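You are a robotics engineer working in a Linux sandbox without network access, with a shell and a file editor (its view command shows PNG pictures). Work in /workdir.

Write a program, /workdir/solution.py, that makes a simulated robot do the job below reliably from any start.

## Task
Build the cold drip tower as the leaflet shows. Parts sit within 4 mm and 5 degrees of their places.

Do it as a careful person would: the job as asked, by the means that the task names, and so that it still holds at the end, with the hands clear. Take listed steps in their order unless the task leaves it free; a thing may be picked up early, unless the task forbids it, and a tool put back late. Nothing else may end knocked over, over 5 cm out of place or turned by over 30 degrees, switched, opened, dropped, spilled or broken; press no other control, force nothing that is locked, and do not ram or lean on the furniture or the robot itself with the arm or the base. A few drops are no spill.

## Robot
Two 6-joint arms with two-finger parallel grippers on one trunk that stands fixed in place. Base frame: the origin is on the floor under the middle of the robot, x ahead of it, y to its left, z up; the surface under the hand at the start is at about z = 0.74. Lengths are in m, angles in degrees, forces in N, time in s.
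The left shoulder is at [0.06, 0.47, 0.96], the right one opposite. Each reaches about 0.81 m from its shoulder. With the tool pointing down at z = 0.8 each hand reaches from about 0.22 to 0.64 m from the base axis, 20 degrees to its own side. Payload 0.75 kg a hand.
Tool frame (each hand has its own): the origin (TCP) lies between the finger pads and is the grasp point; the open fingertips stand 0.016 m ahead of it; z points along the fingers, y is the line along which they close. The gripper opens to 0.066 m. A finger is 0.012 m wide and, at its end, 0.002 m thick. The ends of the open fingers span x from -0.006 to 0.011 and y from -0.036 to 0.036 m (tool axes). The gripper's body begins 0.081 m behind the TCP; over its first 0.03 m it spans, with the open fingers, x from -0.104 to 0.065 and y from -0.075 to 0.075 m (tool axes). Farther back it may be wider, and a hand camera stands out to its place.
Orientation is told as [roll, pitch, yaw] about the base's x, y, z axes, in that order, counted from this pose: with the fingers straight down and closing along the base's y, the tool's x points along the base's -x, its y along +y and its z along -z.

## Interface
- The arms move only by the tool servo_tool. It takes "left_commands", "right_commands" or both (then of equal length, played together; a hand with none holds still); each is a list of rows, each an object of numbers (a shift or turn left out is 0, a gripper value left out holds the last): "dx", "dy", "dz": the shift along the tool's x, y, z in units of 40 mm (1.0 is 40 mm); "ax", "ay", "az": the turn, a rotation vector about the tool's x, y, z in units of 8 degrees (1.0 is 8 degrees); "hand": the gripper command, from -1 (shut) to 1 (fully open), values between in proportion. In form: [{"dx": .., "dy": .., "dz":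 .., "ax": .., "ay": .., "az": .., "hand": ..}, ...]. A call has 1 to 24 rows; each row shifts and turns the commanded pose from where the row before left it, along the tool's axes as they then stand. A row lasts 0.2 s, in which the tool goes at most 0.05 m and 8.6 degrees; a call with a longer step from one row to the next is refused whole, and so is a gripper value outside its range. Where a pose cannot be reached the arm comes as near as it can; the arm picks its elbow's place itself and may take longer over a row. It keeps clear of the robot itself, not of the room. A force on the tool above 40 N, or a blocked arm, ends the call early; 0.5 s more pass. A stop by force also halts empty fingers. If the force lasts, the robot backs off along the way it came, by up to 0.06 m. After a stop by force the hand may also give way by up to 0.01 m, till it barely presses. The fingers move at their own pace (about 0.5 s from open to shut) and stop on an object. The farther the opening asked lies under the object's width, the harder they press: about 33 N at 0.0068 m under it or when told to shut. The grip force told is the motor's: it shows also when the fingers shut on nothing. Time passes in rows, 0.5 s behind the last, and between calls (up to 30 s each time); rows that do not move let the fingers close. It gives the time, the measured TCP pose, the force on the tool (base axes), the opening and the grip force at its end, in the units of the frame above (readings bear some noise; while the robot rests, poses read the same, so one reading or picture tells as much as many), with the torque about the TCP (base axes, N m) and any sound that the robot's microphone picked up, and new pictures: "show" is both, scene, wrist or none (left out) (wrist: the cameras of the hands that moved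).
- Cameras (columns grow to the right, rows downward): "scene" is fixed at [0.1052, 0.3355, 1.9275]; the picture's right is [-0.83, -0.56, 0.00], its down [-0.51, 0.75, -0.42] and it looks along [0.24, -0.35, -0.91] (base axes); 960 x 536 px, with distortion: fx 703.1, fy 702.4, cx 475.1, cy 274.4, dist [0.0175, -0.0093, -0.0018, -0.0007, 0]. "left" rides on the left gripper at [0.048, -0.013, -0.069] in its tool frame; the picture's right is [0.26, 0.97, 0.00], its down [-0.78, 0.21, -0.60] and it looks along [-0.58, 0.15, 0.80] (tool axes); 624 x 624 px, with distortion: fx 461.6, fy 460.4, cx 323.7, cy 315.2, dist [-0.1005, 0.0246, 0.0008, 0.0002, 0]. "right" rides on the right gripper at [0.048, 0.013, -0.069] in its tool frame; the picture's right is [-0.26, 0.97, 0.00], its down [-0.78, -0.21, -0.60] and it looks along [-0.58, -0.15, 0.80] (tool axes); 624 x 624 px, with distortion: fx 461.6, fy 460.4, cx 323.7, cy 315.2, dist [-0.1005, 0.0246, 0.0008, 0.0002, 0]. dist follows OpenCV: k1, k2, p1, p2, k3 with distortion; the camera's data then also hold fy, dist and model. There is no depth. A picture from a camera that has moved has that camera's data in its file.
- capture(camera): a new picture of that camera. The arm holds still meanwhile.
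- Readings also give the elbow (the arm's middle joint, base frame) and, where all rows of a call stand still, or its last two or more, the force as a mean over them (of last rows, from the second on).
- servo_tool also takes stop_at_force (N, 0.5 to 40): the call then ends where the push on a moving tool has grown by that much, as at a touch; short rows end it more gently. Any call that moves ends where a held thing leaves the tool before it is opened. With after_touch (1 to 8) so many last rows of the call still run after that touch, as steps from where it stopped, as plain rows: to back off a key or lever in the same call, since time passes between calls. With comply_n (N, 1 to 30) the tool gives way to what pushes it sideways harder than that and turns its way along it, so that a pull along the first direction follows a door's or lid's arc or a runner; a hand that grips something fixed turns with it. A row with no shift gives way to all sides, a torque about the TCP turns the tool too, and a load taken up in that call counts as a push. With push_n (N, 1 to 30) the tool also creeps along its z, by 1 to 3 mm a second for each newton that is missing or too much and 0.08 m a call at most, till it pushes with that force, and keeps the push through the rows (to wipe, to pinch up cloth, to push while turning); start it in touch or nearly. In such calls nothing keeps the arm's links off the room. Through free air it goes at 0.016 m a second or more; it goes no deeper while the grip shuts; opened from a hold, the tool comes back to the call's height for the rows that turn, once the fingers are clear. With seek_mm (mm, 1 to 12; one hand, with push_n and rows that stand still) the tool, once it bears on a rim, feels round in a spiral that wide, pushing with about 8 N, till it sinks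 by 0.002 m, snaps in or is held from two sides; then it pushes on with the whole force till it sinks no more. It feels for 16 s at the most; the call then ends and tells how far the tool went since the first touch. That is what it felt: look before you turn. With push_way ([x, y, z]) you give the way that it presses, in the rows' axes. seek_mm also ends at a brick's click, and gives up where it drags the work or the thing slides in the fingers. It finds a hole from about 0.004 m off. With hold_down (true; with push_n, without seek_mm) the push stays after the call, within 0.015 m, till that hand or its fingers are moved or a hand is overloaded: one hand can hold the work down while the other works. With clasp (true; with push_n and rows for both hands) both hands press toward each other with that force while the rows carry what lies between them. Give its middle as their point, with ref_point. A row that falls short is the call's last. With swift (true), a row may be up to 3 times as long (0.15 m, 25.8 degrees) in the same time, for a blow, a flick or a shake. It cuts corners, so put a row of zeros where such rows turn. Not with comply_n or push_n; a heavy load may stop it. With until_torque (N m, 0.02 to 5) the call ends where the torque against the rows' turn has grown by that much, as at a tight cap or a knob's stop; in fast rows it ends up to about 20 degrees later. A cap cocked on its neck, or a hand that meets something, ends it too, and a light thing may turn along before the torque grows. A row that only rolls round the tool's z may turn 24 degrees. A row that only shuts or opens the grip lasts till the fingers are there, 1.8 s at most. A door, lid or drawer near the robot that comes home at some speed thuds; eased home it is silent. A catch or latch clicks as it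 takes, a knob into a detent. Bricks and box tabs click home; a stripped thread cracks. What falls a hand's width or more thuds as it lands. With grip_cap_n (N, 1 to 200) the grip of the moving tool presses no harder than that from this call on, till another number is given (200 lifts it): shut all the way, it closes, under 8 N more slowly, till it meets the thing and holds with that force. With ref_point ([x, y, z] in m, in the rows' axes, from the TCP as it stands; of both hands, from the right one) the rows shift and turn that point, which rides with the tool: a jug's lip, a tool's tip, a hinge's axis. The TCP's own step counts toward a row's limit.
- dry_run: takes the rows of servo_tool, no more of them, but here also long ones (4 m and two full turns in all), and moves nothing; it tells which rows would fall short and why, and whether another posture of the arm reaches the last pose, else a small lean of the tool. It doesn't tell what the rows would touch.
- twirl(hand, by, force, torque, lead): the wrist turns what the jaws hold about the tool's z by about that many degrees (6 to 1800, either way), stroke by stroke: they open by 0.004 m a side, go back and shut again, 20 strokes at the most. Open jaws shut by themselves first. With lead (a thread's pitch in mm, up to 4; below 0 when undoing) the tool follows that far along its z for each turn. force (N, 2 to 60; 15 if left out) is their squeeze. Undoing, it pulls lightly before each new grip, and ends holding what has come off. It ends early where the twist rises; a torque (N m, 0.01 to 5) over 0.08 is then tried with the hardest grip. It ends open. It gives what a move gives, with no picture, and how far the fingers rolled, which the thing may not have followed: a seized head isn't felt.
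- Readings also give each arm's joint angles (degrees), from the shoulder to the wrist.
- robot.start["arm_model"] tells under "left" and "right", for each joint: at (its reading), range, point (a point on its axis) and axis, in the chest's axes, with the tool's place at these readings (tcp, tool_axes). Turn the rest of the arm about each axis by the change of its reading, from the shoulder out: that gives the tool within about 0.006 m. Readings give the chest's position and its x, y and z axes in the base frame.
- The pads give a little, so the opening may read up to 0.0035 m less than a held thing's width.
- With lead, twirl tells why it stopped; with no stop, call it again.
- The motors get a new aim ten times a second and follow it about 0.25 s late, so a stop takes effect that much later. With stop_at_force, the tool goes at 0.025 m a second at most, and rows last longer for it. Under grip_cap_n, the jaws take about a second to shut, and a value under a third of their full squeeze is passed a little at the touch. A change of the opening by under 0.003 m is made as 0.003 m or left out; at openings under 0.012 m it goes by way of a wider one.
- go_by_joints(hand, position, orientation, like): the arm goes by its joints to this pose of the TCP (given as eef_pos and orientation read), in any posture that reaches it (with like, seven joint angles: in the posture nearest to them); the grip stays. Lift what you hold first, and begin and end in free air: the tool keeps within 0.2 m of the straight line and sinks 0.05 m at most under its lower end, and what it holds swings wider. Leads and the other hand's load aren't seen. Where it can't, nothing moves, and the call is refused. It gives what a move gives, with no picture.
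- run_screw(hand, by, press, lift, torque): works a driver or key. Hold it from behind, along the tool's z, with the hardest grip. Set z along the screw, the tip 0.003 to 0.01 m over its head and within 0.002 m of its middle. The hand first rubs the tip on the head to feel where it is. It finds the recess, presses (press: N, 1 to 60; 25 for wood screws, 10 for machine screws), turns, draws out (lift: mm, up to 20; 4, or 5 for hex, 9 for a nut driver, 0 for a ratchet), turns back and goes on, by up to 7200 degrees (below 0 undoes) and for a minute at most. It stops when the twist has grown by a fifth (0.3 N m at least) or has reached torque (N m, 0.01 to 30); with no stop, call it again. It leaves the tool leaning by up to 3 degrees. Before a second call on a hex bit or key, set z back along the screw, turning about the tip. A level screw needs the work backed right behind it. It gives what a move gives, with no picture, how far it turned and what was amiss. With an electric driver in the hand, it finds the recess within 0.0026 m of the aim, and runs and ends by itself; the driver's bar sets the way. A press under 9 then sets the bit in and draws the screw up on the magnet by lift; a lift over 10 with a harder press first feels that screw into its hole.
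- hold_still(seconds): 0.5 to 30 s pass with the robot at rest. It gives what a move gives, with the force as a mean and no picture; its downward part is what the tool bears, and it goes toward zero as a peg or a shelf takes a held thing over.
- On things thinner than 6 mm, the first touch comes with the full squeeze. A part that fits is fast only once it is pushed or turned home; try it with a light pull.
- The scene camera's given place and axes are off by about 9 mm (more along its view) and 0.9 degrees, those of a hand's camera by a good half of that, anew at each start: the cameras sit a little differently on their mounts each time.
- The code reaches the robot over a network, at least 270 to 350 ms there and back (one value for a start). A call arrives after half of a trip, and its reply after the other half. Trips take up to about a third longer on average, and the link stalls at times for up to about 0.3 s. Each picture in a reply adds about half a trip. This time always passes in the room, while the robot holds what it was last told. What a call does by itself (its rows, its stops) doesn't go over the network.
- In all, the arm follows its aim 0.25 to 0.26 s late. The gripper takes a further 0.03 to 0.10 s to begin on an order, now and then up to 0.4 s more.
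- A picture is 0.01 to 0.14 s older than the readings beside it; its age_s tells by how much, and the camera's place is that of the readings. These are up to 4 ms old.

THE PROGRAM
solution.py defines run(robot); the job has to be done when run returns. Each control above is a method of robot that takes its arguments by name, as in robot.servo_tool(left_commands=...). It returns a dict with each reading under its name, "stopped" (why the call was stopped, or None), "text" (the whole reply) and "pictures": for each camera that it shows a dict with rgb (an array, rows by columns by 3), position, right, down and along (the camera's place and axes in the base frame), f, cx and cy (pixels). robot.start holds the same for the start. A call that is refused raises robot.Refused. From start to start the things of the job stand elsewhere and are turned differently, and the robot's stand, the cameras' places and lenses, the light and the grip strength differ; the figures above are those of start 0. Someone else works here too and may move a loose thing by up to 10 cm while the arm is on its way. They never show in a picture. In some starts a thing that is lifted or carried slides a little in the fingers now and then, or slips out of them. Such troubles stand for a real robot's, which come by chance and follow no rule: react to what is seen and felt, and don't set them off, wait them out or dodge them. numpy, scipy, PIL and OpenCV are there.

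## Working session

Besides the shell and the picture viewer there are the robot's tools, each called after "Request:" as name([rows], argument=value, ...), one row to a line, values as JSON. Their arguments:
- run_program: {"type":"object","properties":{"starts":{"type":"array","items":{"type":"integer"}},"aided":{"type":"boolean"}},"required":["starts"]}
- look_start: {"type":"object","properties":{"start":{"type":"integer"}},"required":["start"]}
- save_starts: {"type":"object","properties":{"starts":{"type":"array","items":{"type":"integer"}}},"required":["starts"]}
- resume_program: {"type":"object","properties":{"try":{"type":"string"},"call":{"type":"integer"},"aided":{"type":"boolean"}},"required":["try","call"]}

Start 0 reads:
time: 0.0
left_eef_pos: [0.3646, 0.6681, 1.0665]
left_orientation: [-0.8, 1.3, 0.2]
left_force: [-0.2, 0.4, 0.4]
left_wrist_torque: [0.02, 0.03, -0.02]
left_opening: 0.066
left_finger_force: 0.1
left_joint angles: [-33.0, 1.8, 0.0, 86.6, -0.1, 93.2, -32.8]
left_elbow: [0.118, 0.5079, 1.2582]
right_eef_pos: [0.3414, -0.2408, 1.0732]
right_orientation: [-0.6, 0.9, 0.2]
right_force: [-0.8, -0.6, -0.2]
right_wrist_torque: [0.04, -0.04, 0.03]
right_opening: 0.066
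right_finger_force: 0.1
right_joint angles: [39.1, 1.5, 0.0, 85.8, 0.1, 93.9, 38.9]
right_elbow: [0.112, -0.428, 1.2582]
chest position: [0.0001, 0.0, 0.96]
chest axes: [[1.0, 0.0004, 0.0], [-0.0004, 1.0, 0.0], [0.0, 0.0, 1.0]]
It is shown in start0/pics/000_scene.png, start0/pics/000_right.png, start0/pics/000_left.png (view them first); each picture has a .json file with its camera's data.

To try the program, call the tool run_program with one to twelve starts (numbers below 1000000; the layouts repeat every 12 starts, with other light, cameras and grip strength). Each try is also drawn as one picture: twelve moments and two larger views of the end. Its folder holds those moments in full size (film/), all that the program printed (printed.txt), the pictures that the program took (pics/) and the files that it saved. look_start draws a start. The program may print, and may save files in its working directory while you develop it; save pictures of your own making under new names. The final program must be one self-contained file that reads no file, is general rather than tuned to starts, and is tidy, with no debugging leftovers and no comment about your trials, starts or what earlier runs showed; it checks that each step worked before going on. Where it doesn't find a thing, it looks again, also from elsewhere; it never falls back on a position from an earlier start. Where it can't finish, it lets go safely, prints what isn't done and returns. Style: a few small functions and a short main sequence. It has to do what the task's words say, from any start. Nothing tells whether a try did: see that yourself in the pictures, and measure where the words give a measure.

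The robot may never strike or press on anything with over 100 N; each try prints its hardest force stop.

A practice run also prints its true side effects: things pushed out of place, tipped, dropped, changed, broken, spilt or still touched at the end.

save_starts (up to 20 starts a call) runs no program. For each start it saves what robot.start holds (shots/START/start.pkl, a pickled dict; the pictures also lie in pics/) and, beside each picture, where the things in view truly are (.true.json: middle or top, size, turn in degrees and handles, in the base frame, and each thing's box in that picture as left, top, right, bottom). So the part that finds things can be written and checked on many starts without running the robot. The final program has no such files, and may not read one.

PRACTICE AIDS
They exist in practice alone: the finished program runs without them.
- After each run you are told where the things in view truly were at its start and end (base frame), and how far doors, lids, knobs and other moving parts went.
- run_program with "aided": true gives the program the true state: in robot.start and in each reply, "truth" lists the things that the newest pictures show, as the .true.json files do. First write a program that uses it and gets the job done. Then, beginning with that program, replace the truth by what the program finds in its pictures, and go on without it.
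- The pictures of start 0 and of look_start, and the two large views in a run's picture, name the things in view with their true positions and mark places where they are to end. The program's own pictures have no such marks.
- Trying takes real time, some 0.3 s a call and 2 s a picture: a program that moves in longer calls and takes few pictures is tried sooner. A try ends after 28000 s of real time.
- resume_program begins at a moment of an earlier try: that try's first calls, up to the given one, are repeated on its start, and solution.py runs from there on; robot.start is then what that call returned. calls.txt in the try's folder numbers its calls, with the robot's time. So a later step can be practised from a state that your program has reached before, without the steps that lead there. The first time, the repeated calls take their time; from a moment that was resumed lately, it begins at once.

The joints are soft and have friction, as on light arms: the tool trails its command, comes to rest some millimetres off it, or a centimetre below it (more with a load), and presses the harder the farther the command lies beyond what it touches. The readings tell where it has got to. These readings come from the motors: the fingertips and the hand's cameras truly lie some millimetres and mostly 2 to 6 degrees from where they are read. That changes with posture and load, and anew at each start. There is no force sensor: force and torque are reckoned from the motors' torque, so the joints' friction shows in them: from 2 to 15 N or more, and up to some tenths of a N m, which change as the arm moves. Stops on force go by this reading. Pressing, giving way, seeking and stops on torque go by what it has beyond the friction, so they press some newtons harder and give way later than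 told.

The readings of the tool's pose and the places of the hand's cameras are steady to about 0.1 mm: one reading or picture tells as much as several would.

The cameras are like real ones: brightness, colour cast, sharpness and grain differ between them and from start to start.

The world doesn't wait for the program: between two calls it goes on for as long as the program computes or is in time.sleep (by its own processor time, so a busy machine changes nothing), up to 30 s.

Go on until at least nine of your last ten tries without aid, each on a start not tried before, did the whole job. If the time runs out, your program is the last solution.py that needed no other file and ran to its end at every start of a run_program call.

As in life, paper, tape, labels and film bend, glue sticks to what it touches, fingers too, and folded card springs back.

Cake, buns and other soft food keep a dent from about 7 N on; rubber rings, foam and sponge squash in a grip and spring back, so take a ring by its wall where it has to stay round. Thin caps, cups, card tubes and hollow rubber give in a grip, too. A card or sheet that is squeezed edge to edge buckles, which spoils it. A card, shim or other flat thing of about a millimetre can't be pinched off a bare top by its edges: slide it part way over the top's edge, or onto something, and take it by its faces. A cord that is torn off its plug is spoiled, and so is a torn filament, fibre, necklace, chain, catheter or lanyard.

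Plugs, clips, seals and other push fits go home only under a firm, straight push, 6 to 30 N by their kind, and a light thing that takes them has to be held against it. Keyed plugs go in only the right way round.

```bash
cd /workdir; ls -laR . | head -50; cat start0/pics/*.json; nproc; free -g
```

```text
.:
total 16
drwxr-xr-x  4 agent agent 4096 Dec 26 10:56 .
drwxr-xr-x 22 root  root  4096 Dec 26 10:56 ..
drwxr-xr-x  2 agent agent 4096 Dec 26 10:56 pics
drwxr-xr-x  3 agent agent 4096 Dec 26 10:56 start0

./pics:
total 8
drwxr-xr-x 2 agent agent 4096 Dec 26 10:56 .
drwxr-xr-x 4 agent agent 4096 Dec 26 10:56 ..

./start0:
total 12
drwxr-xr-x 3 agent agent 4096 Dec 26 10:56 .
drwxr-xr-x 4 agent agent 4096 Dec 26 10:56 ..
drwxr-xr-x 2 agent agent 4096 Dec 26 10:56 pics

./start0/pics:
total 1864
drwxr-xr-x 2 agent agent   4096 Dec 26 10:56 .
drwxr-xr-x 3 agent agent   4096 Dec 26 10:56 ..
-rw-r--r-- 1 agent agent    276 Jan  1  1970 000_left.json
-rw-r--r-- 1 agent agent 506355 Jan  1  1970 000_left.png
-rw-r--r-- 1 agent agent    279 Jan  1  1970 000_right.json
-rw-r--r-- 1 agent agent 548332 Jan  1  1970 000_right.png
-rw-r--r-- 1 agent agent    278 Jan  1  1970 000_scene.json
-rw-r--r-- 1 agent agent 829244 Jan  1  1970 000_scene.png
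{"position": [0.3184, 0.6565, 1.1375], "right": [-0.2597, 0.9657, -0.0072], "down": [0.789, 0.2165, 0.5749], "along": [0.5568, 0.1436, -0.8181], "f": 461.6, "cx": 323.7, "cy": 315.2, "fy": 460.4, "dist": [-0.1005, 0.0246, 0.0008, 0.0002, 0], "model": "radial", "age_s": 0.015}{"position": [0.2948, -0.2273, 1.1437], "right": [0.2521, 0.9675, -0.0152], "down": [0.7867, -0.1958, 0.5856], "along": [0.5635, -0.1596, -0.8105], "f": 461.6, "cx": 323.7, "cy": 315.2, "fy": 460.4, "dist": [-0.1005, 0.0246, 0.0008, 0.0002, 0], "model": "radial", "age_s": 0.035}{"position": [0.1052, 0.3355, 1.9275], "right": [-0.8283, -0.5603, 0.0], "down": [-0.5077, 0.7504, -0.4233], "along": [0.2372, -0.3506, -0.906], "f": 703.1, "cx": 475.1, "cy": 274.4, "fy": 702.4, "dist": [0.0175, -0.0093, -0.0018, -0.0007, 0], "model": "radial", "age_s": 0.035}2
               total        used        free      shared  buff/cache   available
Mem:               3           0           3           0           0           3
Swap:              0           0           0
```

View /workdir/start0/pics/000_scene.png

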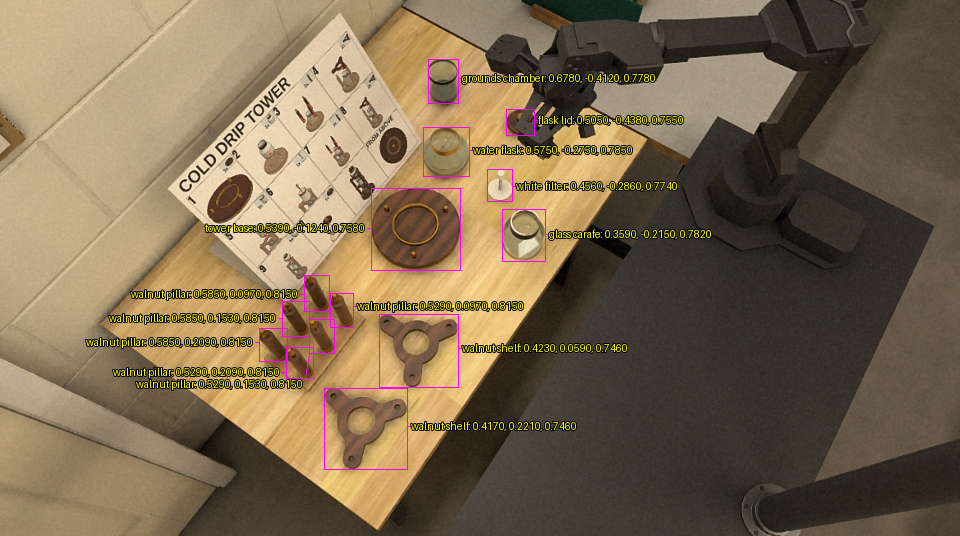

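View /workdir/start0/pics/000_right.png

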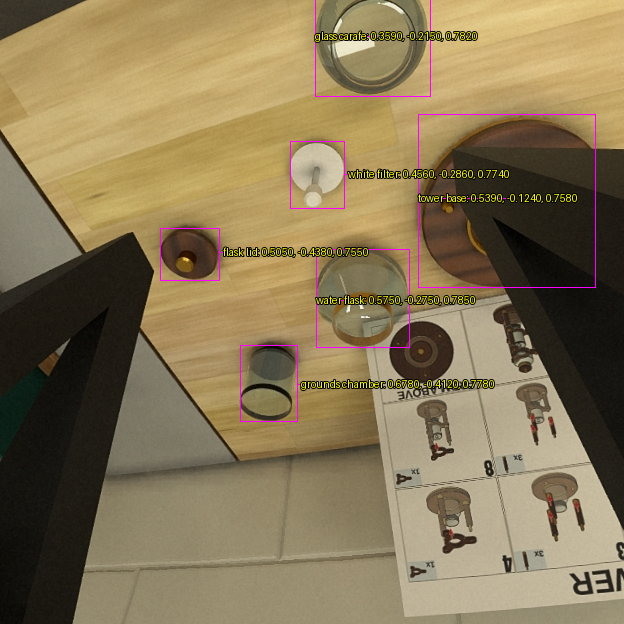

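View /workdir/start0/pics/000_left.png

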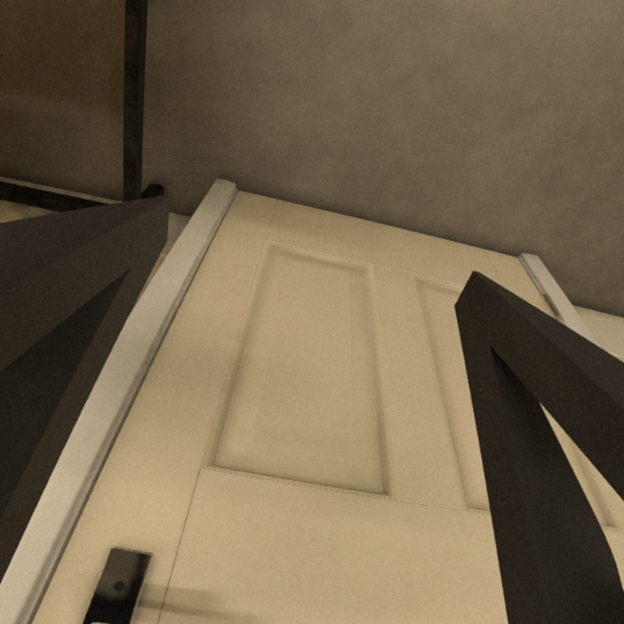

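Request:
save_starts(starts=[0,1,2,3,4,5,6,7,8,9,10,11])

```text
shots/0: start.pkl, pics/000_scene.true.json, pics/000_right.true.json, pics/000_left.true.json
shots/1: start.pkl, pics/000_scene.true.json, pics/000_right.true.json, pics/000_left.true.json
shots/2: start.pkl, pics/000_scene.true.json, pics/000_right.true.json, pics/000_left.true.json
shots/3: start.pkl, pics/000_scene.true.json, pics/000_right.true.json, pics/000_left.true.json
shots/4: start.pkl, pics/000_scene.true.json, pics/000_right.true.json, pics/000_left.true.json
shots/5: start.pkl, pics/000_scene.true.json, pics/000_right.true.json, pics/000_left.true.json
shots/6: start.pkl, pics/000_scene.true.json, pics/000_right.true.json, pics/000_left.true.json
shots/7: start.pkl, pics/000_scene.true.json, pics/000_right.true.json, pics/000_left.true.json
shots/8: start.pkl, pics/000_scene.true.json, pics/000_right.true.json, pics/000_left.true.json
shots/9: start.pkl, pics/000_scene.true.json, pics/000_right.true.json, pics/000_left.true.json
shots/10: start.pkl, pics/000_scene.true.json, pics/000_right.true.json, pics/000_left.true.json
shots/11: start.pkl, pics/000_scene.true.json, pics/000_right.true.json, pics/000_left.true.json
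```

```bash
cd /workdir; ls -la shots/0 shots/0/pics; cat shots/0/pics/000_scene.true.json; echo; python3 -c "
import pickle
d=pickle.load(open('shots/0/start.pkl','rb'))
for k,v in d.items():
    if k=='pictures':
        for c,p in v.items(): print(c,{a:(b if a!='rgb' else b.shape) for a,b in p.items()})
    else: print(k,v)
"; python3 -V; pip list 2>/dev/null
```

```text
shots/0:
total 3808
drwxr-xr-x  3 agent agent    4096 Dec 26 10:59 .
drwxr-xr-x 14 agent agent    4096 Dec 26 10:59 ..
drwxr-xr-x  2 agent agent    4096 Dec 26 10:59 pics
-rw-r--r--  1 agent agent 3884897 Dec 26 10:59 start.pkl

shots/0/pics:
total 1956
drwxr-xr-x 2 agent agent   4096 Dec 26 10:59 .
drwxr-xr-x 3 agent agent   4096 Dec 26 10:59 ..
-rw-r--r-- 1 agent agent    276 Jan  1  1970 000_left.json
-rw-r--r-- 1 agent agent 548212 Jan  1  1970 000_left.png
-rw-r--r-- 1 agent agent   2046 Jan  1  1970 000_left.true.json
-rw-r--r-- 1 agent agent    279 Jan  1  1970 000_right.json
-rw-r--r-- 1 agent agent 568468 Jan  1  1970 000_right.png
-rw-r--r-- 1 agent agent   2219 Jan  1  1970 000_right.true.json
-rw-r--r-- 1 agent agent    278 Jan  1  1970 000_scene.json
-rw-r--r-- 1 agent agent 848913 Jan  1  1970 000_scene.png
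-rw-r--r-- 1 agent agent   2451 Jan  1  1970 000_scene.true.json
{"time_s": 0.0, "things": [{"name": "tower base", "centre": [0.539, -0.124, 0.758], "size": [0.166, 0.166, 0.036], "yaw": -87.0, "tilt": 0, "foot_top_z": [0.74, 0.776], "box": [371, 188, 460, 270]}, {"name": "walnut pillar", "centre": [0.529, 0.209, 0.815], "size": [0.022, 0.021, 0.126], "yaw": 90.0, "tilt": 0, "foot_top_z": [0.752, 0.878], "box": [286, 347, 313, 378]}, {"name": "walnut pillar", "centre": [0.529, 0.153, 0.815], "size": [0.022, 0.021, 0.126], "yaw": 90.0, "tilt": 0, "foot_top_z": [0.752, 0.878], "box": [309, 319, 334, 353]}, {"name": "walnut pillar", "centre": [0.529, 0.097, 0.815], "size": [0.022, 0.021, 0.126], "yaw": 90.0, "tilt": 0, "foot_top_z": [0.752, 0.878], "box": [330, 293, 353, 327]}, {"name": "walnut pillar", "centre": [0.585, 0.209, 0.815], "size": [0.022, 0.021, 0.126], "yaw": 90.0, "tilt": 0, "foot_top_z": [0.752, 0.878], "box": [259, 328, 287, 361]}, {"name": "walnut pillar", "centre": [0.585, 0.153, 0.815], "size": [0.022, 0.021, 0.126], "yaw": 90.0, "tilt": 0, "foot_top_z": [0.752, 0.878], "box": [282, 301, 309, 336]}, {"name": "walnut pillar", "centre": [0.585, 0.097, 0.815], "size": [0.022, 0.021, 0.126], "yaw": 90.0, "tilt": 0, "foot_top_z": [0.752, 0.878], "box": [304, 275, 329, 311]}, {"name": "walnut shelf", "centre": [0.423, 0.059, 0.746], "size": [0.14, 0.125, 0.012], "yaw": -90.0, "tilt": 0, "foot_top_z": [0.74, 0.752], "box": [379, 314, 458, 387]}, {"name": "walnut shelf", "centre": [0.417, 0.221, 0.746], "size": [0.14, 0.125, 0.012], "yaw": -96.0, "tilt": 0, "foot_top_z": [0.74, 0.752], "box": [324, 388, 407, 469]}, {"name": "glass carafe", "centre": [0.359, -0.215, 0.782], "size": [0.076, 0.076, 0.084], "yaw": 69.0, "tilt": 0, "foot_top_z": [0.74, 0.824], "box":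 [502, 209, 545, 261]}, {"name": "grounds chamber", "centre": [0.678, -0.412, 0.778], "size": [0.058, 0.058, 0.076], "yaw": -134.0, "tilt": 0, "foot_top_z": [0.74, 0.816], "box": [428, 59, 458, 103]}, {"name": "white filter", "centre": [0.456, -0.286, 0.774], "size": [0.048, 0.048, 0.068], "yaw": -9.0, "tilt": 0, "foot_top_z": [0.74, 0.808], "box": [487, 169, 512, 201]}, {"name": "water flask", "centre": [0.575, -0.275, 0.785], "size": [0.088, 0.086, 0.09], "yaw": 90.0, "tilt": 0, "foot_top_z": [0.74, 0.83], "box": [423, 127, 469, 176]}, {"name": "flask lid", "centre": [0.505, -0.438, 0.755], "size": [0.058, 0.058, 0.031], "yaw": -12.0, "tilt": 0, "foot_top_z": [0.74, 0.771], "box": [506, 109, 534, 135]}]}
stopped None
text time: 0.0
left_eef_pos: [0.3646, 0.6681, 1.0665]
left_orientation: [-0.8, 1.3, 0.2]
left_force: [-0.2, 0.4, 0.4]
left_wrist_torque: [0.02, 0.03, -0.02]
left_opening: 0.066
left_finger_force: 0.1
left_joint angles: [-33.0, 1.8, 0.0, 86.6, -0.1, 93.2, -32.8]
left_elbow: [0.118, 0.5079, 1.2582]
right_eef_pos: [0.3414, -0.2408, 1.0732]
right_orientation: [-0.6, 0.9, 0.2]
right_force: [-0.8, -0.6, -0.2]
right_wrist_torque: [0.04, -0.04, 0.03]
right_opening: 0.066
right_finger_force: 0.1
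right_joint angles: [39.1, 1.5, 0.0, 85.8, 0.1, 93.9, 38.9]
right_elbow: [0.112, -0.428, 1.2582]
chest position: [0.0001, 0.0, 0.96]
chest axes: [[1.0, 0.0004, 0.0], [-0.0004, 1.0, 0.0], [0.0, 0.0, 1.0]]
time 0.0
left_eef_pos [0.3646, 0.6681, 1.0665]
left_orientation [-0.8, 1.3, 0.2]
left_force [-0.2, 0.4, 0.4]
left_wrist_torque [0.02, 0.03, -0.02]
left_opening 0.066
left_finger_force 0.1
left_joint angles [-33.0, 1.8, 0.0, 86.6, -0.1, 93.2, -32.8]
left_elbow [0.118, 0.5079, 1.2582]
right_eef_pos [0.3414, -0.2408, 1.0732]
right_orientation [-0.6, 0.9, 0.2]
right_force [-0.8, -0.6, -0.2]
right_wrist_torque [0.04, -0.04, 0.03]
right_opening 0.066
right_finger_force 0.1
right_joint angles [39.1, 1.5, 0.0, 85.8, 0.1, 93.9, 38.9]
right_elbow [0.112, -0.428, 1.2582]
chest position [0.0001, 0.0, 0.96]
chest axes [[1.0, 0.0004, 0.0], [-0.0004, 1.0, 0.0], [0.0, 0.0, 1.0]]
scene {'position': array([0.1052, 0.3355, 1.9275]), 'right': array([-0.8283, -0.5603,  0.    ]), 'down': array([-0.5077,  0.7504, -0.4233]), 'along': array([ 0.2372, -0.3506, -0.906 ]), 'f': 703.1, 'cx': 475.1, 'cy': 274.4, 'fy': 702.4, 'dist': array([ 0.0175, -0.0093, -0.0018, -0.0007,  0.    ]), 'model': 'radial', 'age_s': 0.035, 'rgb': (536, 960, 3)}
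right {'position': array([ 0.2948, -0.2273,  1.1437]), 'right': array([ 0.2521,  0.9675, -0.0152]), 'down': array([ 0.7867, -0.1958,  0.5856]), 'along': array([ 0.5635, -0.1596, -0.8105]), 'f': 461.6, 'cx': 323.7, 'cy': 315.2, 'fy': 460.4, 'dist': array([-0.1005,  0.0246,  0.0008,  0.0002,  0.    ]), 'model': 'radial', 'age_s': 0.035, 'rgb': (624, 624, 3)}
left {'position': array([0.3184, 0.6565, 1.1375]), 'right': array([-0.2597,  0.9657, -0.0072]), 'down': array([0.789 , 0.2165, 0.5749]), 'along': array([ 0.5568,  0.1436, -0.8181]), 'f': 461.6, 'cx': 323.7, 'cy': 315.2, 'fy': 460.4, 'dist': array([-0.1005,  0.0246,  0.0008,  0.0002,  0.    ]), 'model': 'radial', 'age_s': 0.015, 'rgb': (624, 624, 3)}
arm_model {'left': {'at': [-32.96, 1.85, 0.0, 86.58, -0.06, 93.16, -32.84], 'range': [[-175.0, 175.0], [-104.0, 70.0], [0.0, 0.0], [2.0, 178.0], [-175.0, 175.0], [-105.0, 126.0], [-175.0, 175.0]], 'point': [[0.06, 0.47, -0.0481], [0.06, 0.47, 0.0], [0.06, 0.47, 0.0], [0.118, 0.5076, 0.2979], [0.2858, 0.6164, 0.3034], [0.3696, 0.6708, 0.3062], [0.3672, 0.6693, 0.2015]], 'axis': [[0.0, 0.0, -1.0], [-0.5441, 0.839, 0.0], [0.0, 0.0, 0.0], [-0.5441, 0.839, 0.0], [-0.8387, -0.5439, -0.0274], [-0.5442, 0.839, 0.0011], [0.0238, 0.0141, 0.9996]], 'slides': [False, False, False, False, False, False, False], 'tcp': [0.365, 0.668, 0.1065], 'tool_axes': [[-0.9997, -0.0028, 0.023], [-0.0031, 0.9999, -0.014], [-0.023, -0.0141, -0.9996]]}, 'right': {'at': [39.12, 1.46, 0.0, 85.78, 0.11, 93.93, 38.92], 'range': [[-175.0, 175.0], [-104.0, 70.0], [0.0, 0.0], [2.0, 178.0], [-175.0, 175.0], [-105.0, 126.0], [-175.0, 175.0]], 'point': [[0.06, -0.47, -0.048], [0.06, -0.47, 0.0], [0.06, -0.47, 0.0], [0.1121, -0.4276, 0.2984], [0.2671, -0.3016, 0.308], [0.3446, -0.2385, 0.3129], [0.3428, -0.2397, 0.2081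]], 'axis': [[0.0, 0.0, 1.0], [-0.631, 0.7758, 0.0], [0.0, 0.0, 0.0], [-0.631, 0.7758, 0.0], [0.7749, 0.6303, 0.0482], [-0.6311, 0.7757, 0.0019], [-0.017, -0.0113, -0.9998]], 'slides': [False, False, False, False, False, False, False], 'tcp': [0.3412, -0.2408, 0.1132], 'tool_axes': [[-0.9999, -0.0028, 0.0162], [-0.0029, 0.9999, -0.0113], [-0.0162, -0.0113, -0.9998]]}}
Python 3.13.15
```

```bash
cd /workdir; mkdir -p v; python3 -c "
import cv2,numpy as np
print(cv2.__version__, np.__version__)
import scipy; print(scipy.__version__)
for g in range(3):
    ims=[cv2.imread(f'shots/{i}/pics/000_scene.png') for i in range(g*4,g*4+4)]
    print([i.shape for i in ims])
    cv2.imwrite(f'v/scenes{g}.png',np.vstack([np.hstack(ims[:2]),np.hstack(ims[2:])]))
import json
for i in range(12):
    t=json.load(open(f'shots/{i}/pics/000_scene.true.json'))
    print(i, json.load(open(f'shots/{i}/pics/000_scene.json')))
    for th in t['things']: print('   ',th['name'],th['centre'],th['size'],th['yaw'],th['foot_top_z'])
"
```

```text
4.12.0 2.3.5
1.16.1
[(536, 960, 3), (536, 960, 3), (536, 960, 3), (536, 960, 3)]
[(536, 960, 3), (536, 960, 3), (536, 960, 3), (536, 960, 3)]
[(536, 960, 3), (536, 960, 3), (536, 960, 3), (536, 960, 3)]
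0 {'position': [0.1052, 0.3355, 1.9275], 'right': [-0.8283, -0.5603, 0.0], 'down': [-0.5077, 0.7504, -0.4233], 'along': [0.2372, -0.3506, -0.906], 'f': 703.1, 'cx': 475.1, 'cy': 274.4, 'fy': 702.4, 'dist': [0.0175, -0.0093, -0.0018, -0.0007, 0], 'model': 'radial', 'age_s': 0.035}
    tower base [0.539, -0.124, 0.758] [0.166, 0.166, 0.036] -87.0 [0.74, 0.776]
    walnut pillar [0.529, 0.209, 0.815] [0.022, 0.021, 0.126] 90.0 [0.752, 0.878]
    walnut pillar [0.529, 0.153, 0.815] [0.022, 0.021, 0.126] 90.0 [0.752, 0.878]
    walnut pillar [0.529, 0.097, 0.815] [0.022, 0.021, 0.126] 90.0 [0.752, 0.878]
    walnut pillar [0.585, 0.209, 0.815] [0.022, 0.021, 0.126] 90.0 [0.752, 0.878]
    walnut pillar [0.585, 0.153, 0.815] [0.022, 0.021, 0.126] 90.0 [0.752, 0.878]
    walnut pillar [0.585, 0.097, 0.815] [0.022, 0.021, 0.126] 90.0 [0.752, 0.878]
    walnut shelf [0.423, 0.059, 0.746] [0.14, 0.125, 0.012] -90.0 [0.74, 0.752]
    walnut shelf [0.417, 0.221, 0.746] [0.14, 0.125, 0.012] -96.0 [0.74, 0.752]
    glass carafe [0.359, -0.215, 0.782] [0.076, 0.076, 0.084] 69.0 [0.74, 0.824]
    grounds chamber [0.678, -0.412, 0.778] [0.058, 0.058, 0.076] -134.0 [0.74, 0.816]
    white filter [0.456, -0.286, 0.774] [0.048, 0.048, 0.068] -9.0 [0.74, 0.808]
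    water flask [0.575, -0.275, 0.785] [0.088, 0.086, 0.09] 90.0 [0.74, 0.83]
    flask lid [0.505, -0.438, 0.755] [0.058, 0.058, 0.031] -12.0 [0.74, 0.771]
1 {'position': [-0.116, -0.4658, 1.6869], 'right': [0.6674, -0.7447, 0.0], 'down': [-0.6226, -0.5579, -0.5487], 'along': [0.4087, 0.3662, -0.836], 'f': 725.5, 'cx': 475.1, 'cy': 274.4, 'fy': 724.8, 'dist': [0.0175, -0.0093, -0.0018, -0.0007, 0], 'model': 'radial', 'age_s': 0.04}
    tower base [0.405, -0.064, 0.758] [0.166, 0.166, 0.036] -94.0 [0.74, 0.776]
    walnut pillar [0.391, 0.287, 0.815] [0.022, 0.021, 0.126] 86.0 [0.752, 0.878]
    walnut pillar [0.387, 0.231, 0.815] [0.022, 0.021, 0.126] 86.0 [0.752, 0.878]
    walnut pillar [0.383, 0.175, 0.815] [0.022, 0.021, 0.126] 86.0 [0.752, 0.878]
    walnut pillar [0.447, 0.282, 0.815] [0.022, 0.021, 0.126] 86.0 [0.752, 0.878]
    walnut pillar [0.443, 0.227, 0.815] [0.022, 0.021, 0.126] 86.0 [0.752, 0.878]
    walnut pillar [0.438, 0.171, 0.815] [0.022, 0.021, 0.126] 86.0 [0.752, 0.878]
    walnut shelf [0.27, 0.119, 0.746] [0.14, 0.125, 0.012] -91.0 [0.74, 0.752]
    walnut shelf [0.248, 0.294, 0.746] [0.14, 0.125, 0.012] -30.0 [0.74, 0.752]
    glass carafe [0.225, -0.265, 0.782] [0.076, 0.076, 0.084] -79.0 [0.74, 0.824]
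    grounds chamber [0.21, -0.038, 0.778] [0.058, 0.058, 0.076] 33.0 [0.74, 0.816]
    white filter [0.339, -0.369, 0.774] [0.048, 0.048, 0.068] 124.0 [0.74, 0.808]
    water flask [0.431, -0.244, 0.785] [0.088, 0.086, 0.09] 28.0 [0.74, 0.83]
    flask lid [0.518, -0.402, 0.755] [0.058, 0.058, 0.031] -158.0 [0.74, 0.771]
    roast sign [0.395, -0.665, 0.813] [0.27, 0.006, 0.135] 0.0 [0.746, 0.881]
    peg board [0.415, 0.229, 0.751] [0.16, 0.1, 0.023] -94.0 [0.74, 0.763]
2 {'position': [0.0479, 0.0339, 1.9416], 'right': [0.1499, -0.9887, 0.0], 'down': [-0.9545, -0.1447, -0.2607], 'along': [0.2578, 0.0391, -0.9654], 'f': 678.6, 'cx': 475.1, 'cy': 274.4, 'fy': 678.0, 'dist': [0.0175, -0.0093, -0.0018, -0.0007, 0], 'model': 'radial', 'age_s': 0.119}
    tower base [0.47, -0.183, 0.758] [0.166, 0.166, 0.036] -72.0 [0.74, 0.776]
    walnut pillar [0.517, 0.155, 0.815] [0.022, 0.021, 0.126] 88.0 [0.752, 0.878]
    walnut pillar [0.516, 0.099, 0.815] [0.022, 0.021, 0.126] 88.0 [0.752, 0.878]
    walnut pillar [0.514, 0.043, 0.815] [0.022, 0.021, 0.126] 88.0 [0.752, 0.878]
    walnut pillar [0.573, 0.154, 0.815] [0.022, 0.021, 0.126] 88.0 [0.752, 0.878]
    walnut pillar [0.572, 0.098, 0.815] [0.022, 0.021, 0.126] 88.0 [0.752, 0.878]
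    walnut pillar [0.57, 0.042, 0.815] [0.022, 0.021, 0.126] 88.0 [0.752, 0.878]
    walnut shelf [0.388, 0.023, 0.746] [0.14, 0.125, 0.012] -81.0 [0.74, 0.752]
    walnut shelf [0.363, 0.204, 0.746] [0.14, 0.125, 0.012] -72.0 [0.74, 0.752]
    glass carafe [0.296, -0.221, 0.782] [0.076, 0.076, 0.084] 101.0 [0.74, 0.824]
    grounds chamber [0.315, -0.126, 0.778] [0.058, 0.058, 0.076] 98.0 [0.74, 0.816]
    white filter [0.445, -0.524, 0.774] [0.048, 0.048, 0.068] -59.0 [0.74, 0.808]
    water flask [0.383, -0.368, 0.785] [0.088, 0.086, 0.09] -175.0 [0.74, 0.83]
    flask lid [0.511, -0.409, 0.755] [0.058, 0.058, 0.031] -83.0 [0.74, 0.771]
    tower leaflet [0.715, -0.206, 0.873] [0.42, 0.193, 0.265] -90.0 [0.74, 1.005]
    roast sign [0.495, -0.765, 0.813] [0.27, 0.006, 0.135] 0.0 [0.746, 0.881]
3 {'position': [-0.155, 0.8257, 2.0619], 'right': [-0.7834, -0.6216, 0.0], 'down': [-0.5142, 0.648, -0.5619], 'along': [0.3493, -0.4402, -0.8272], 'f': 725.5, 'cx': 475.1, 'cy': 274.4, 'fy': 724.8, 'dist': [0.0175, -0.0093, -0.0018, -0.0007, 0], 'model': 'radial', 'age_s': 0.026}
    tower base [0.484, 0.028, 0.758] [0.166, 0.166, 0.036] -72.0 [0.74, 0.776]
    walnut pillar [0.528, 0.307, 0.815] [0.022, 0.021, 0.126] 87.0 [0.752, 0.878]
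    walnut pillar [0.525, 0.251, 0.815] [0.022, 0.021, 0.126] 87.0 [0.752, 0.878]
    walnut pillar [0.522, 0.195, 0.815] [0.022, 0.021, 0.126] 87.0 [0.752, 0.878]
    walnut pillar [0.584, 0.304, 0.815] [0.022, 0.021, 0.126] 87.0 [0.752, 0.878]
    walnut pillar [0.581, 0.249, 0.815] [0.022, 0.021, 0.126] 87.0 [0.752, 0.878]
    walnut pillar [0.578, 0.193, 0.815] [0.022, 0.021, 0.126] 87.0 [0.752, 0.878]
    walnut shelf [0.347, 0.235, 0.746] [0.14, 0.125, 0.012] -103.0 [0.74, 0.752]
    walnut shelf [0.335, 0.422, 0.746] [0.14, 0.125, 0.012] -70.0 [0.74, 0.752]
    glass carafe [0.319, -0.096, 0.782] [0.076, 0.076, 0.084] 3.0 [0.74, 0.824]
    grounds chamber [0.304, -0.286, 0.778] [0.058, 0.058, 0.076] -31.0 [0.74, 0.816]
    white filter [0.3, 0.048, 0.774] [0.048, 0.048, 0.068] -41.0 [0.74, 0.808]
    water flask [0.565, -0.305, 0.785] [0.088, 0.086, 0.09] -178.0 [0.74, 0.83]
    flask lid [0.464, -0.246, 0.755] [0.058, 0.058, 0.031] -54.0 [0.74, 0.771]Traceback (most recent call last):
  File "<string>", line 13, in <module>
    for th in t['things']: print('   ',th['name'],th['centre'],th['size'],th['yaw'],th['foot_top_z'])
                                                               ~~^^^^^^^^
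KeyError: 'size'
```

View /workdir/v/scenes0.png

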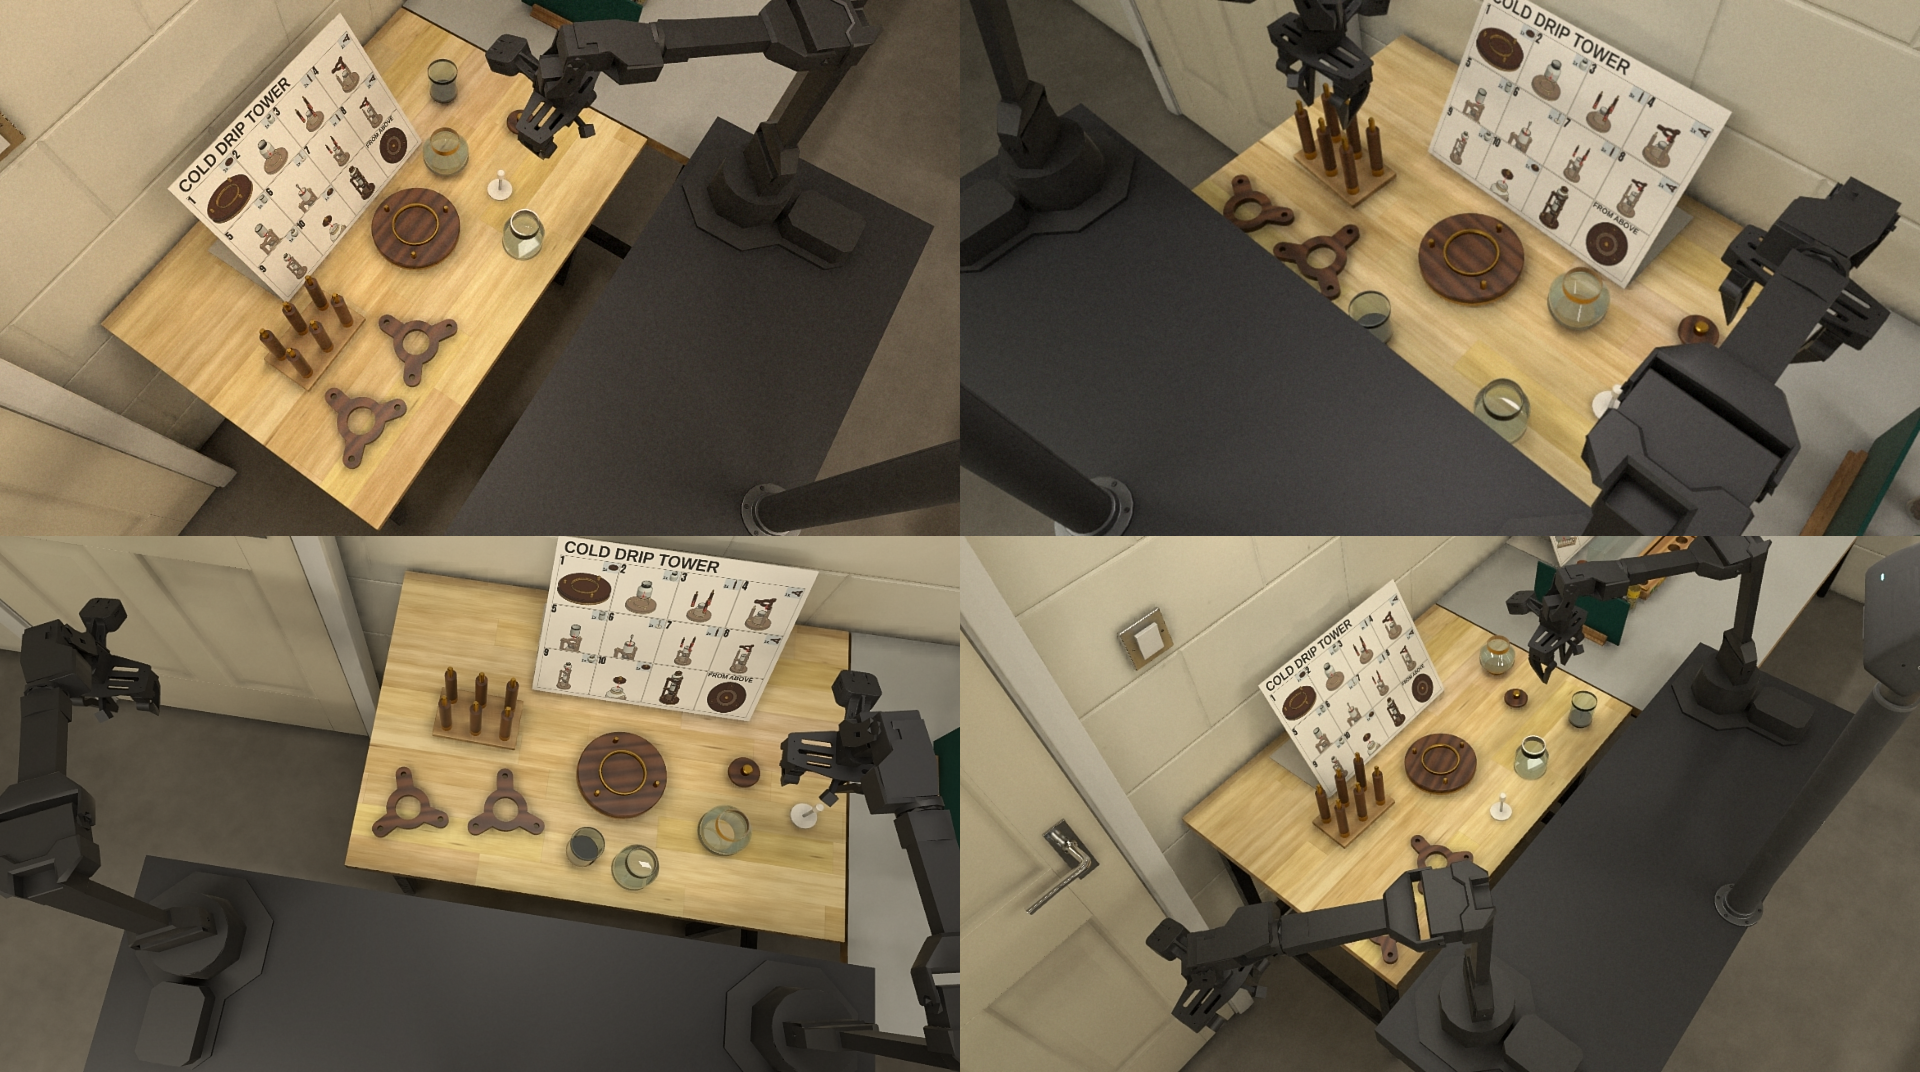

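View /workdir/v/scenes1.png

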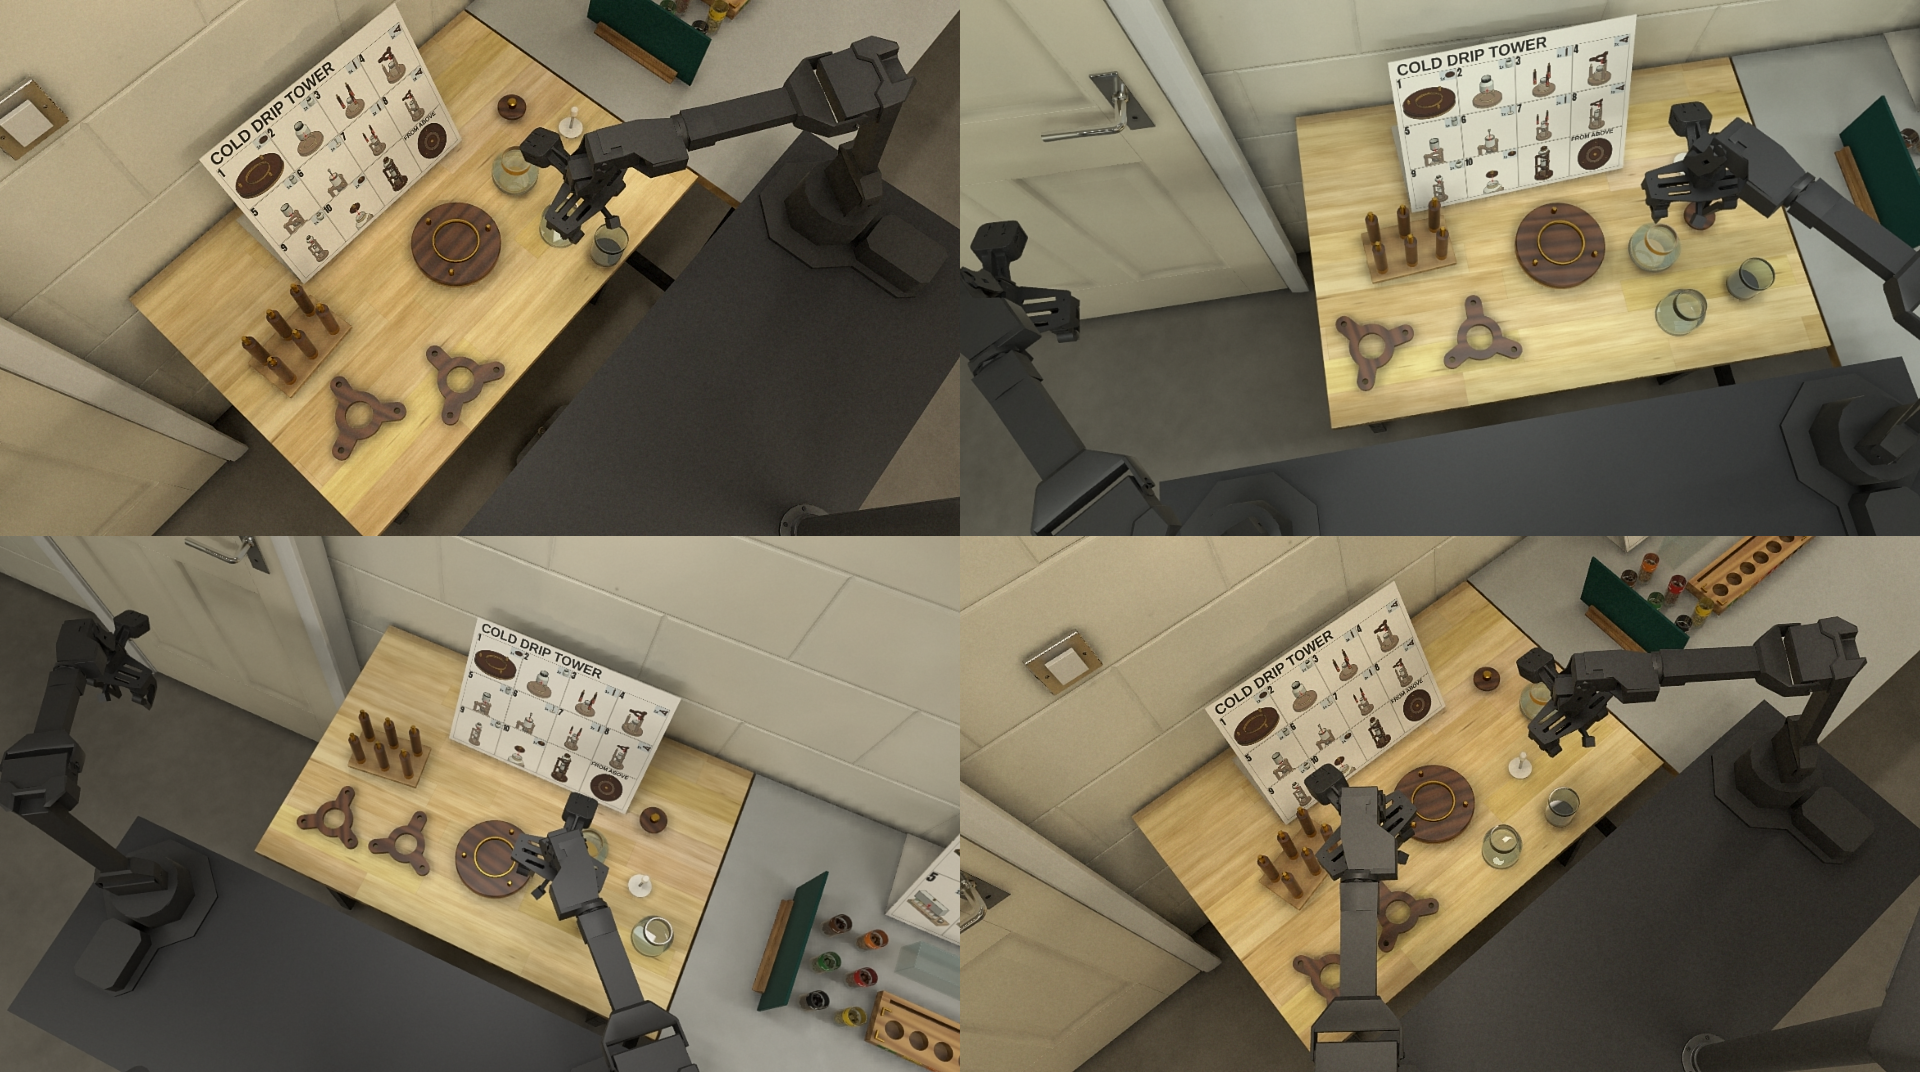

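View /workdir/v/scenes2.png

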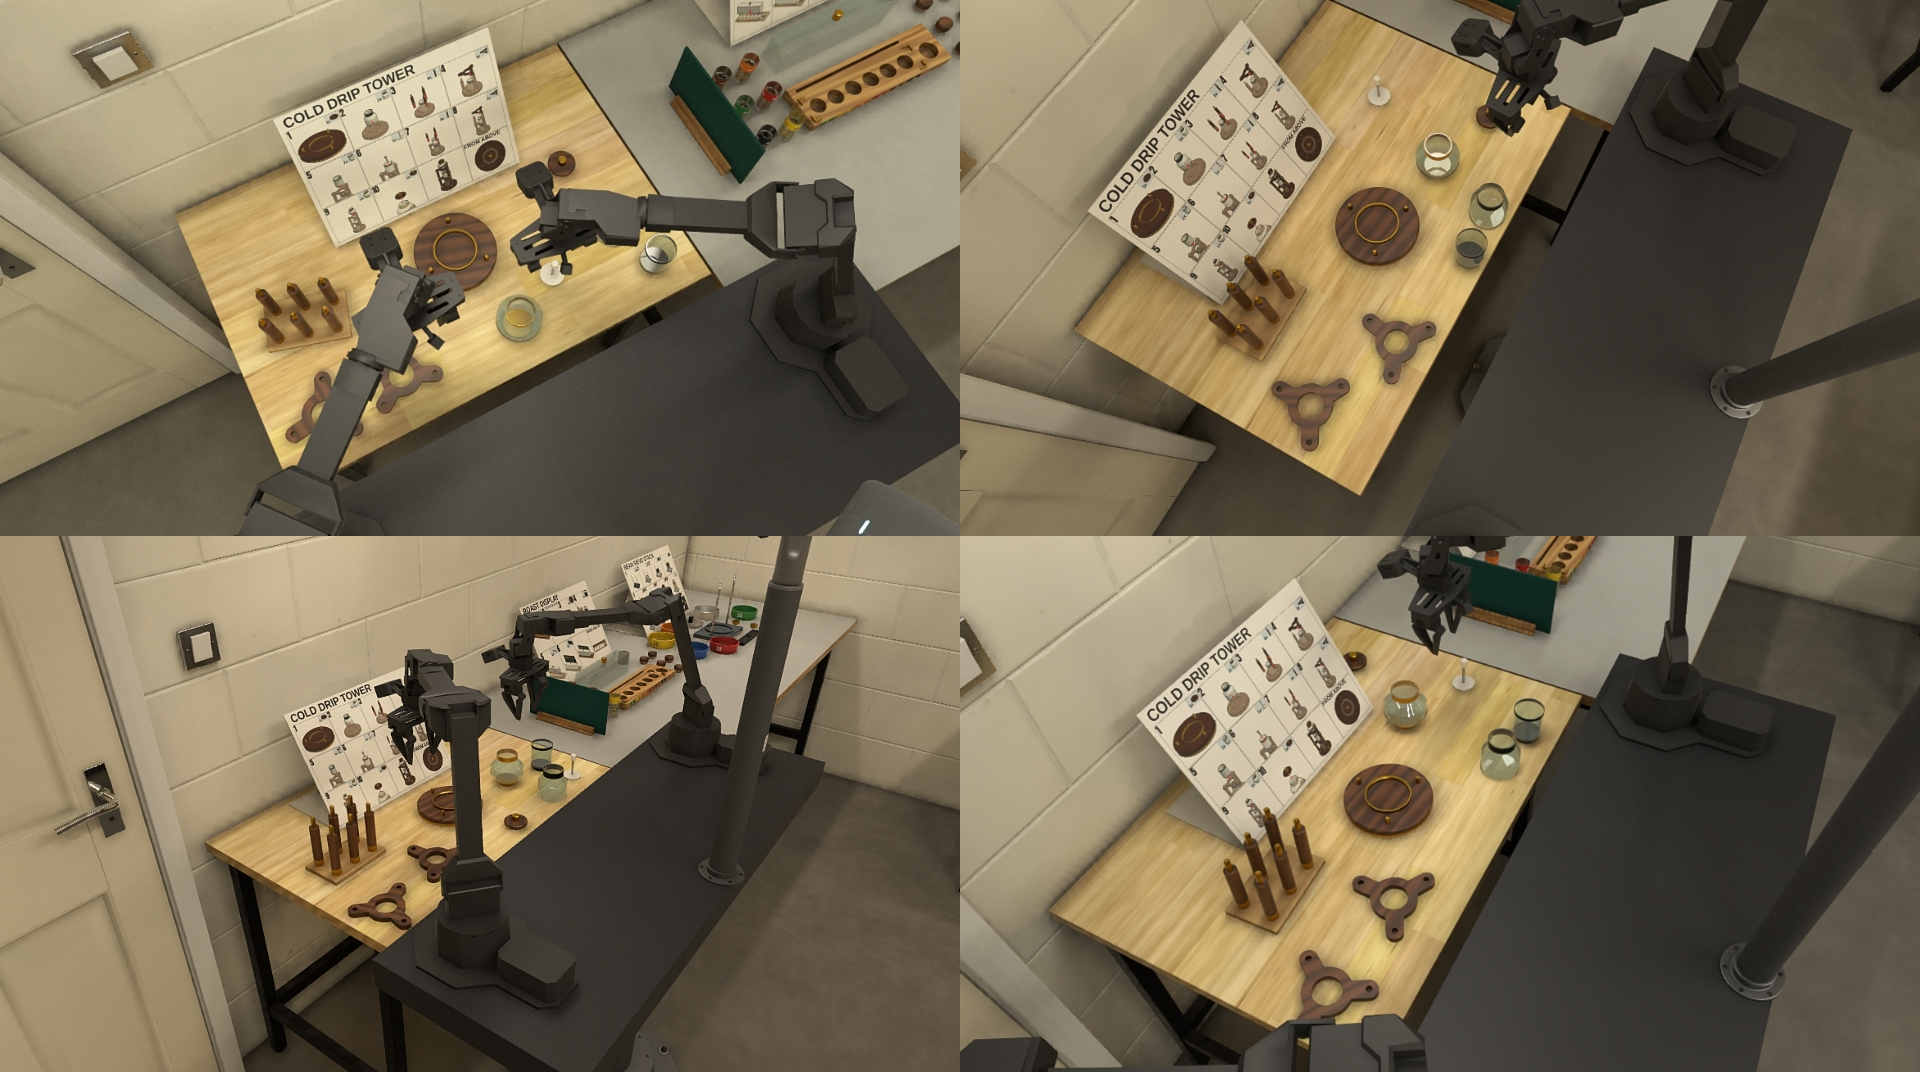

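```bash
cd /workdir; python3 -c "
import json,pickle,numpy as np
for i in range(12):
    th={}
    for c in ['scene','left','right']:
      t=json.load(open(f'shots/{i}/pics/000_{c}.true.json'))
      for x in t['things']:
        th[(x['name'],tuple(x.get('centre',x.get('top',[]))))]=x
    d=pickle.load(open(f'shots/{i}/start.pkl','rb'))
    print(i, d['scene']['position'], 'L',d['left_eef_pos'],'R',d['right_eef_pos'],d['chest position'])
    pil=np.array([k[1] for k in th if k[0]=='walnut pillar'])
    print('   pillars',len(pil),pil.mean(0).round(3)[:2], end='; ')
    for k,x in th.items():
        if k[0]=='walnut pillar': continue
        if k[0] in ('tower base','walnut shelf','tower leaflet'): print(k[0].split()[-1],k[1][:2],x['yaw'],end='; ')
        elif k[0] in ('glass carafe','grounds chamber','white filter','water flask','flask lid'): print(k[0].split()[-1],k[1][:2],end='; ')
        elif k[0] not in ('roast sign','peg board'): print('OTHER',{a:b for a,b in x.items() if a!='box'},end='; ')
    print()
"
```

```text
Traceback (most recent call last):
  File "<string>", line 10, in <module>
    print(i, d['scene']['position'], 'L',d['left_eef_pos'],'R',d['right_eef_pos'],d['chest position'])
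             ~^^^^^^^^^
KeyError: 'scene'
```

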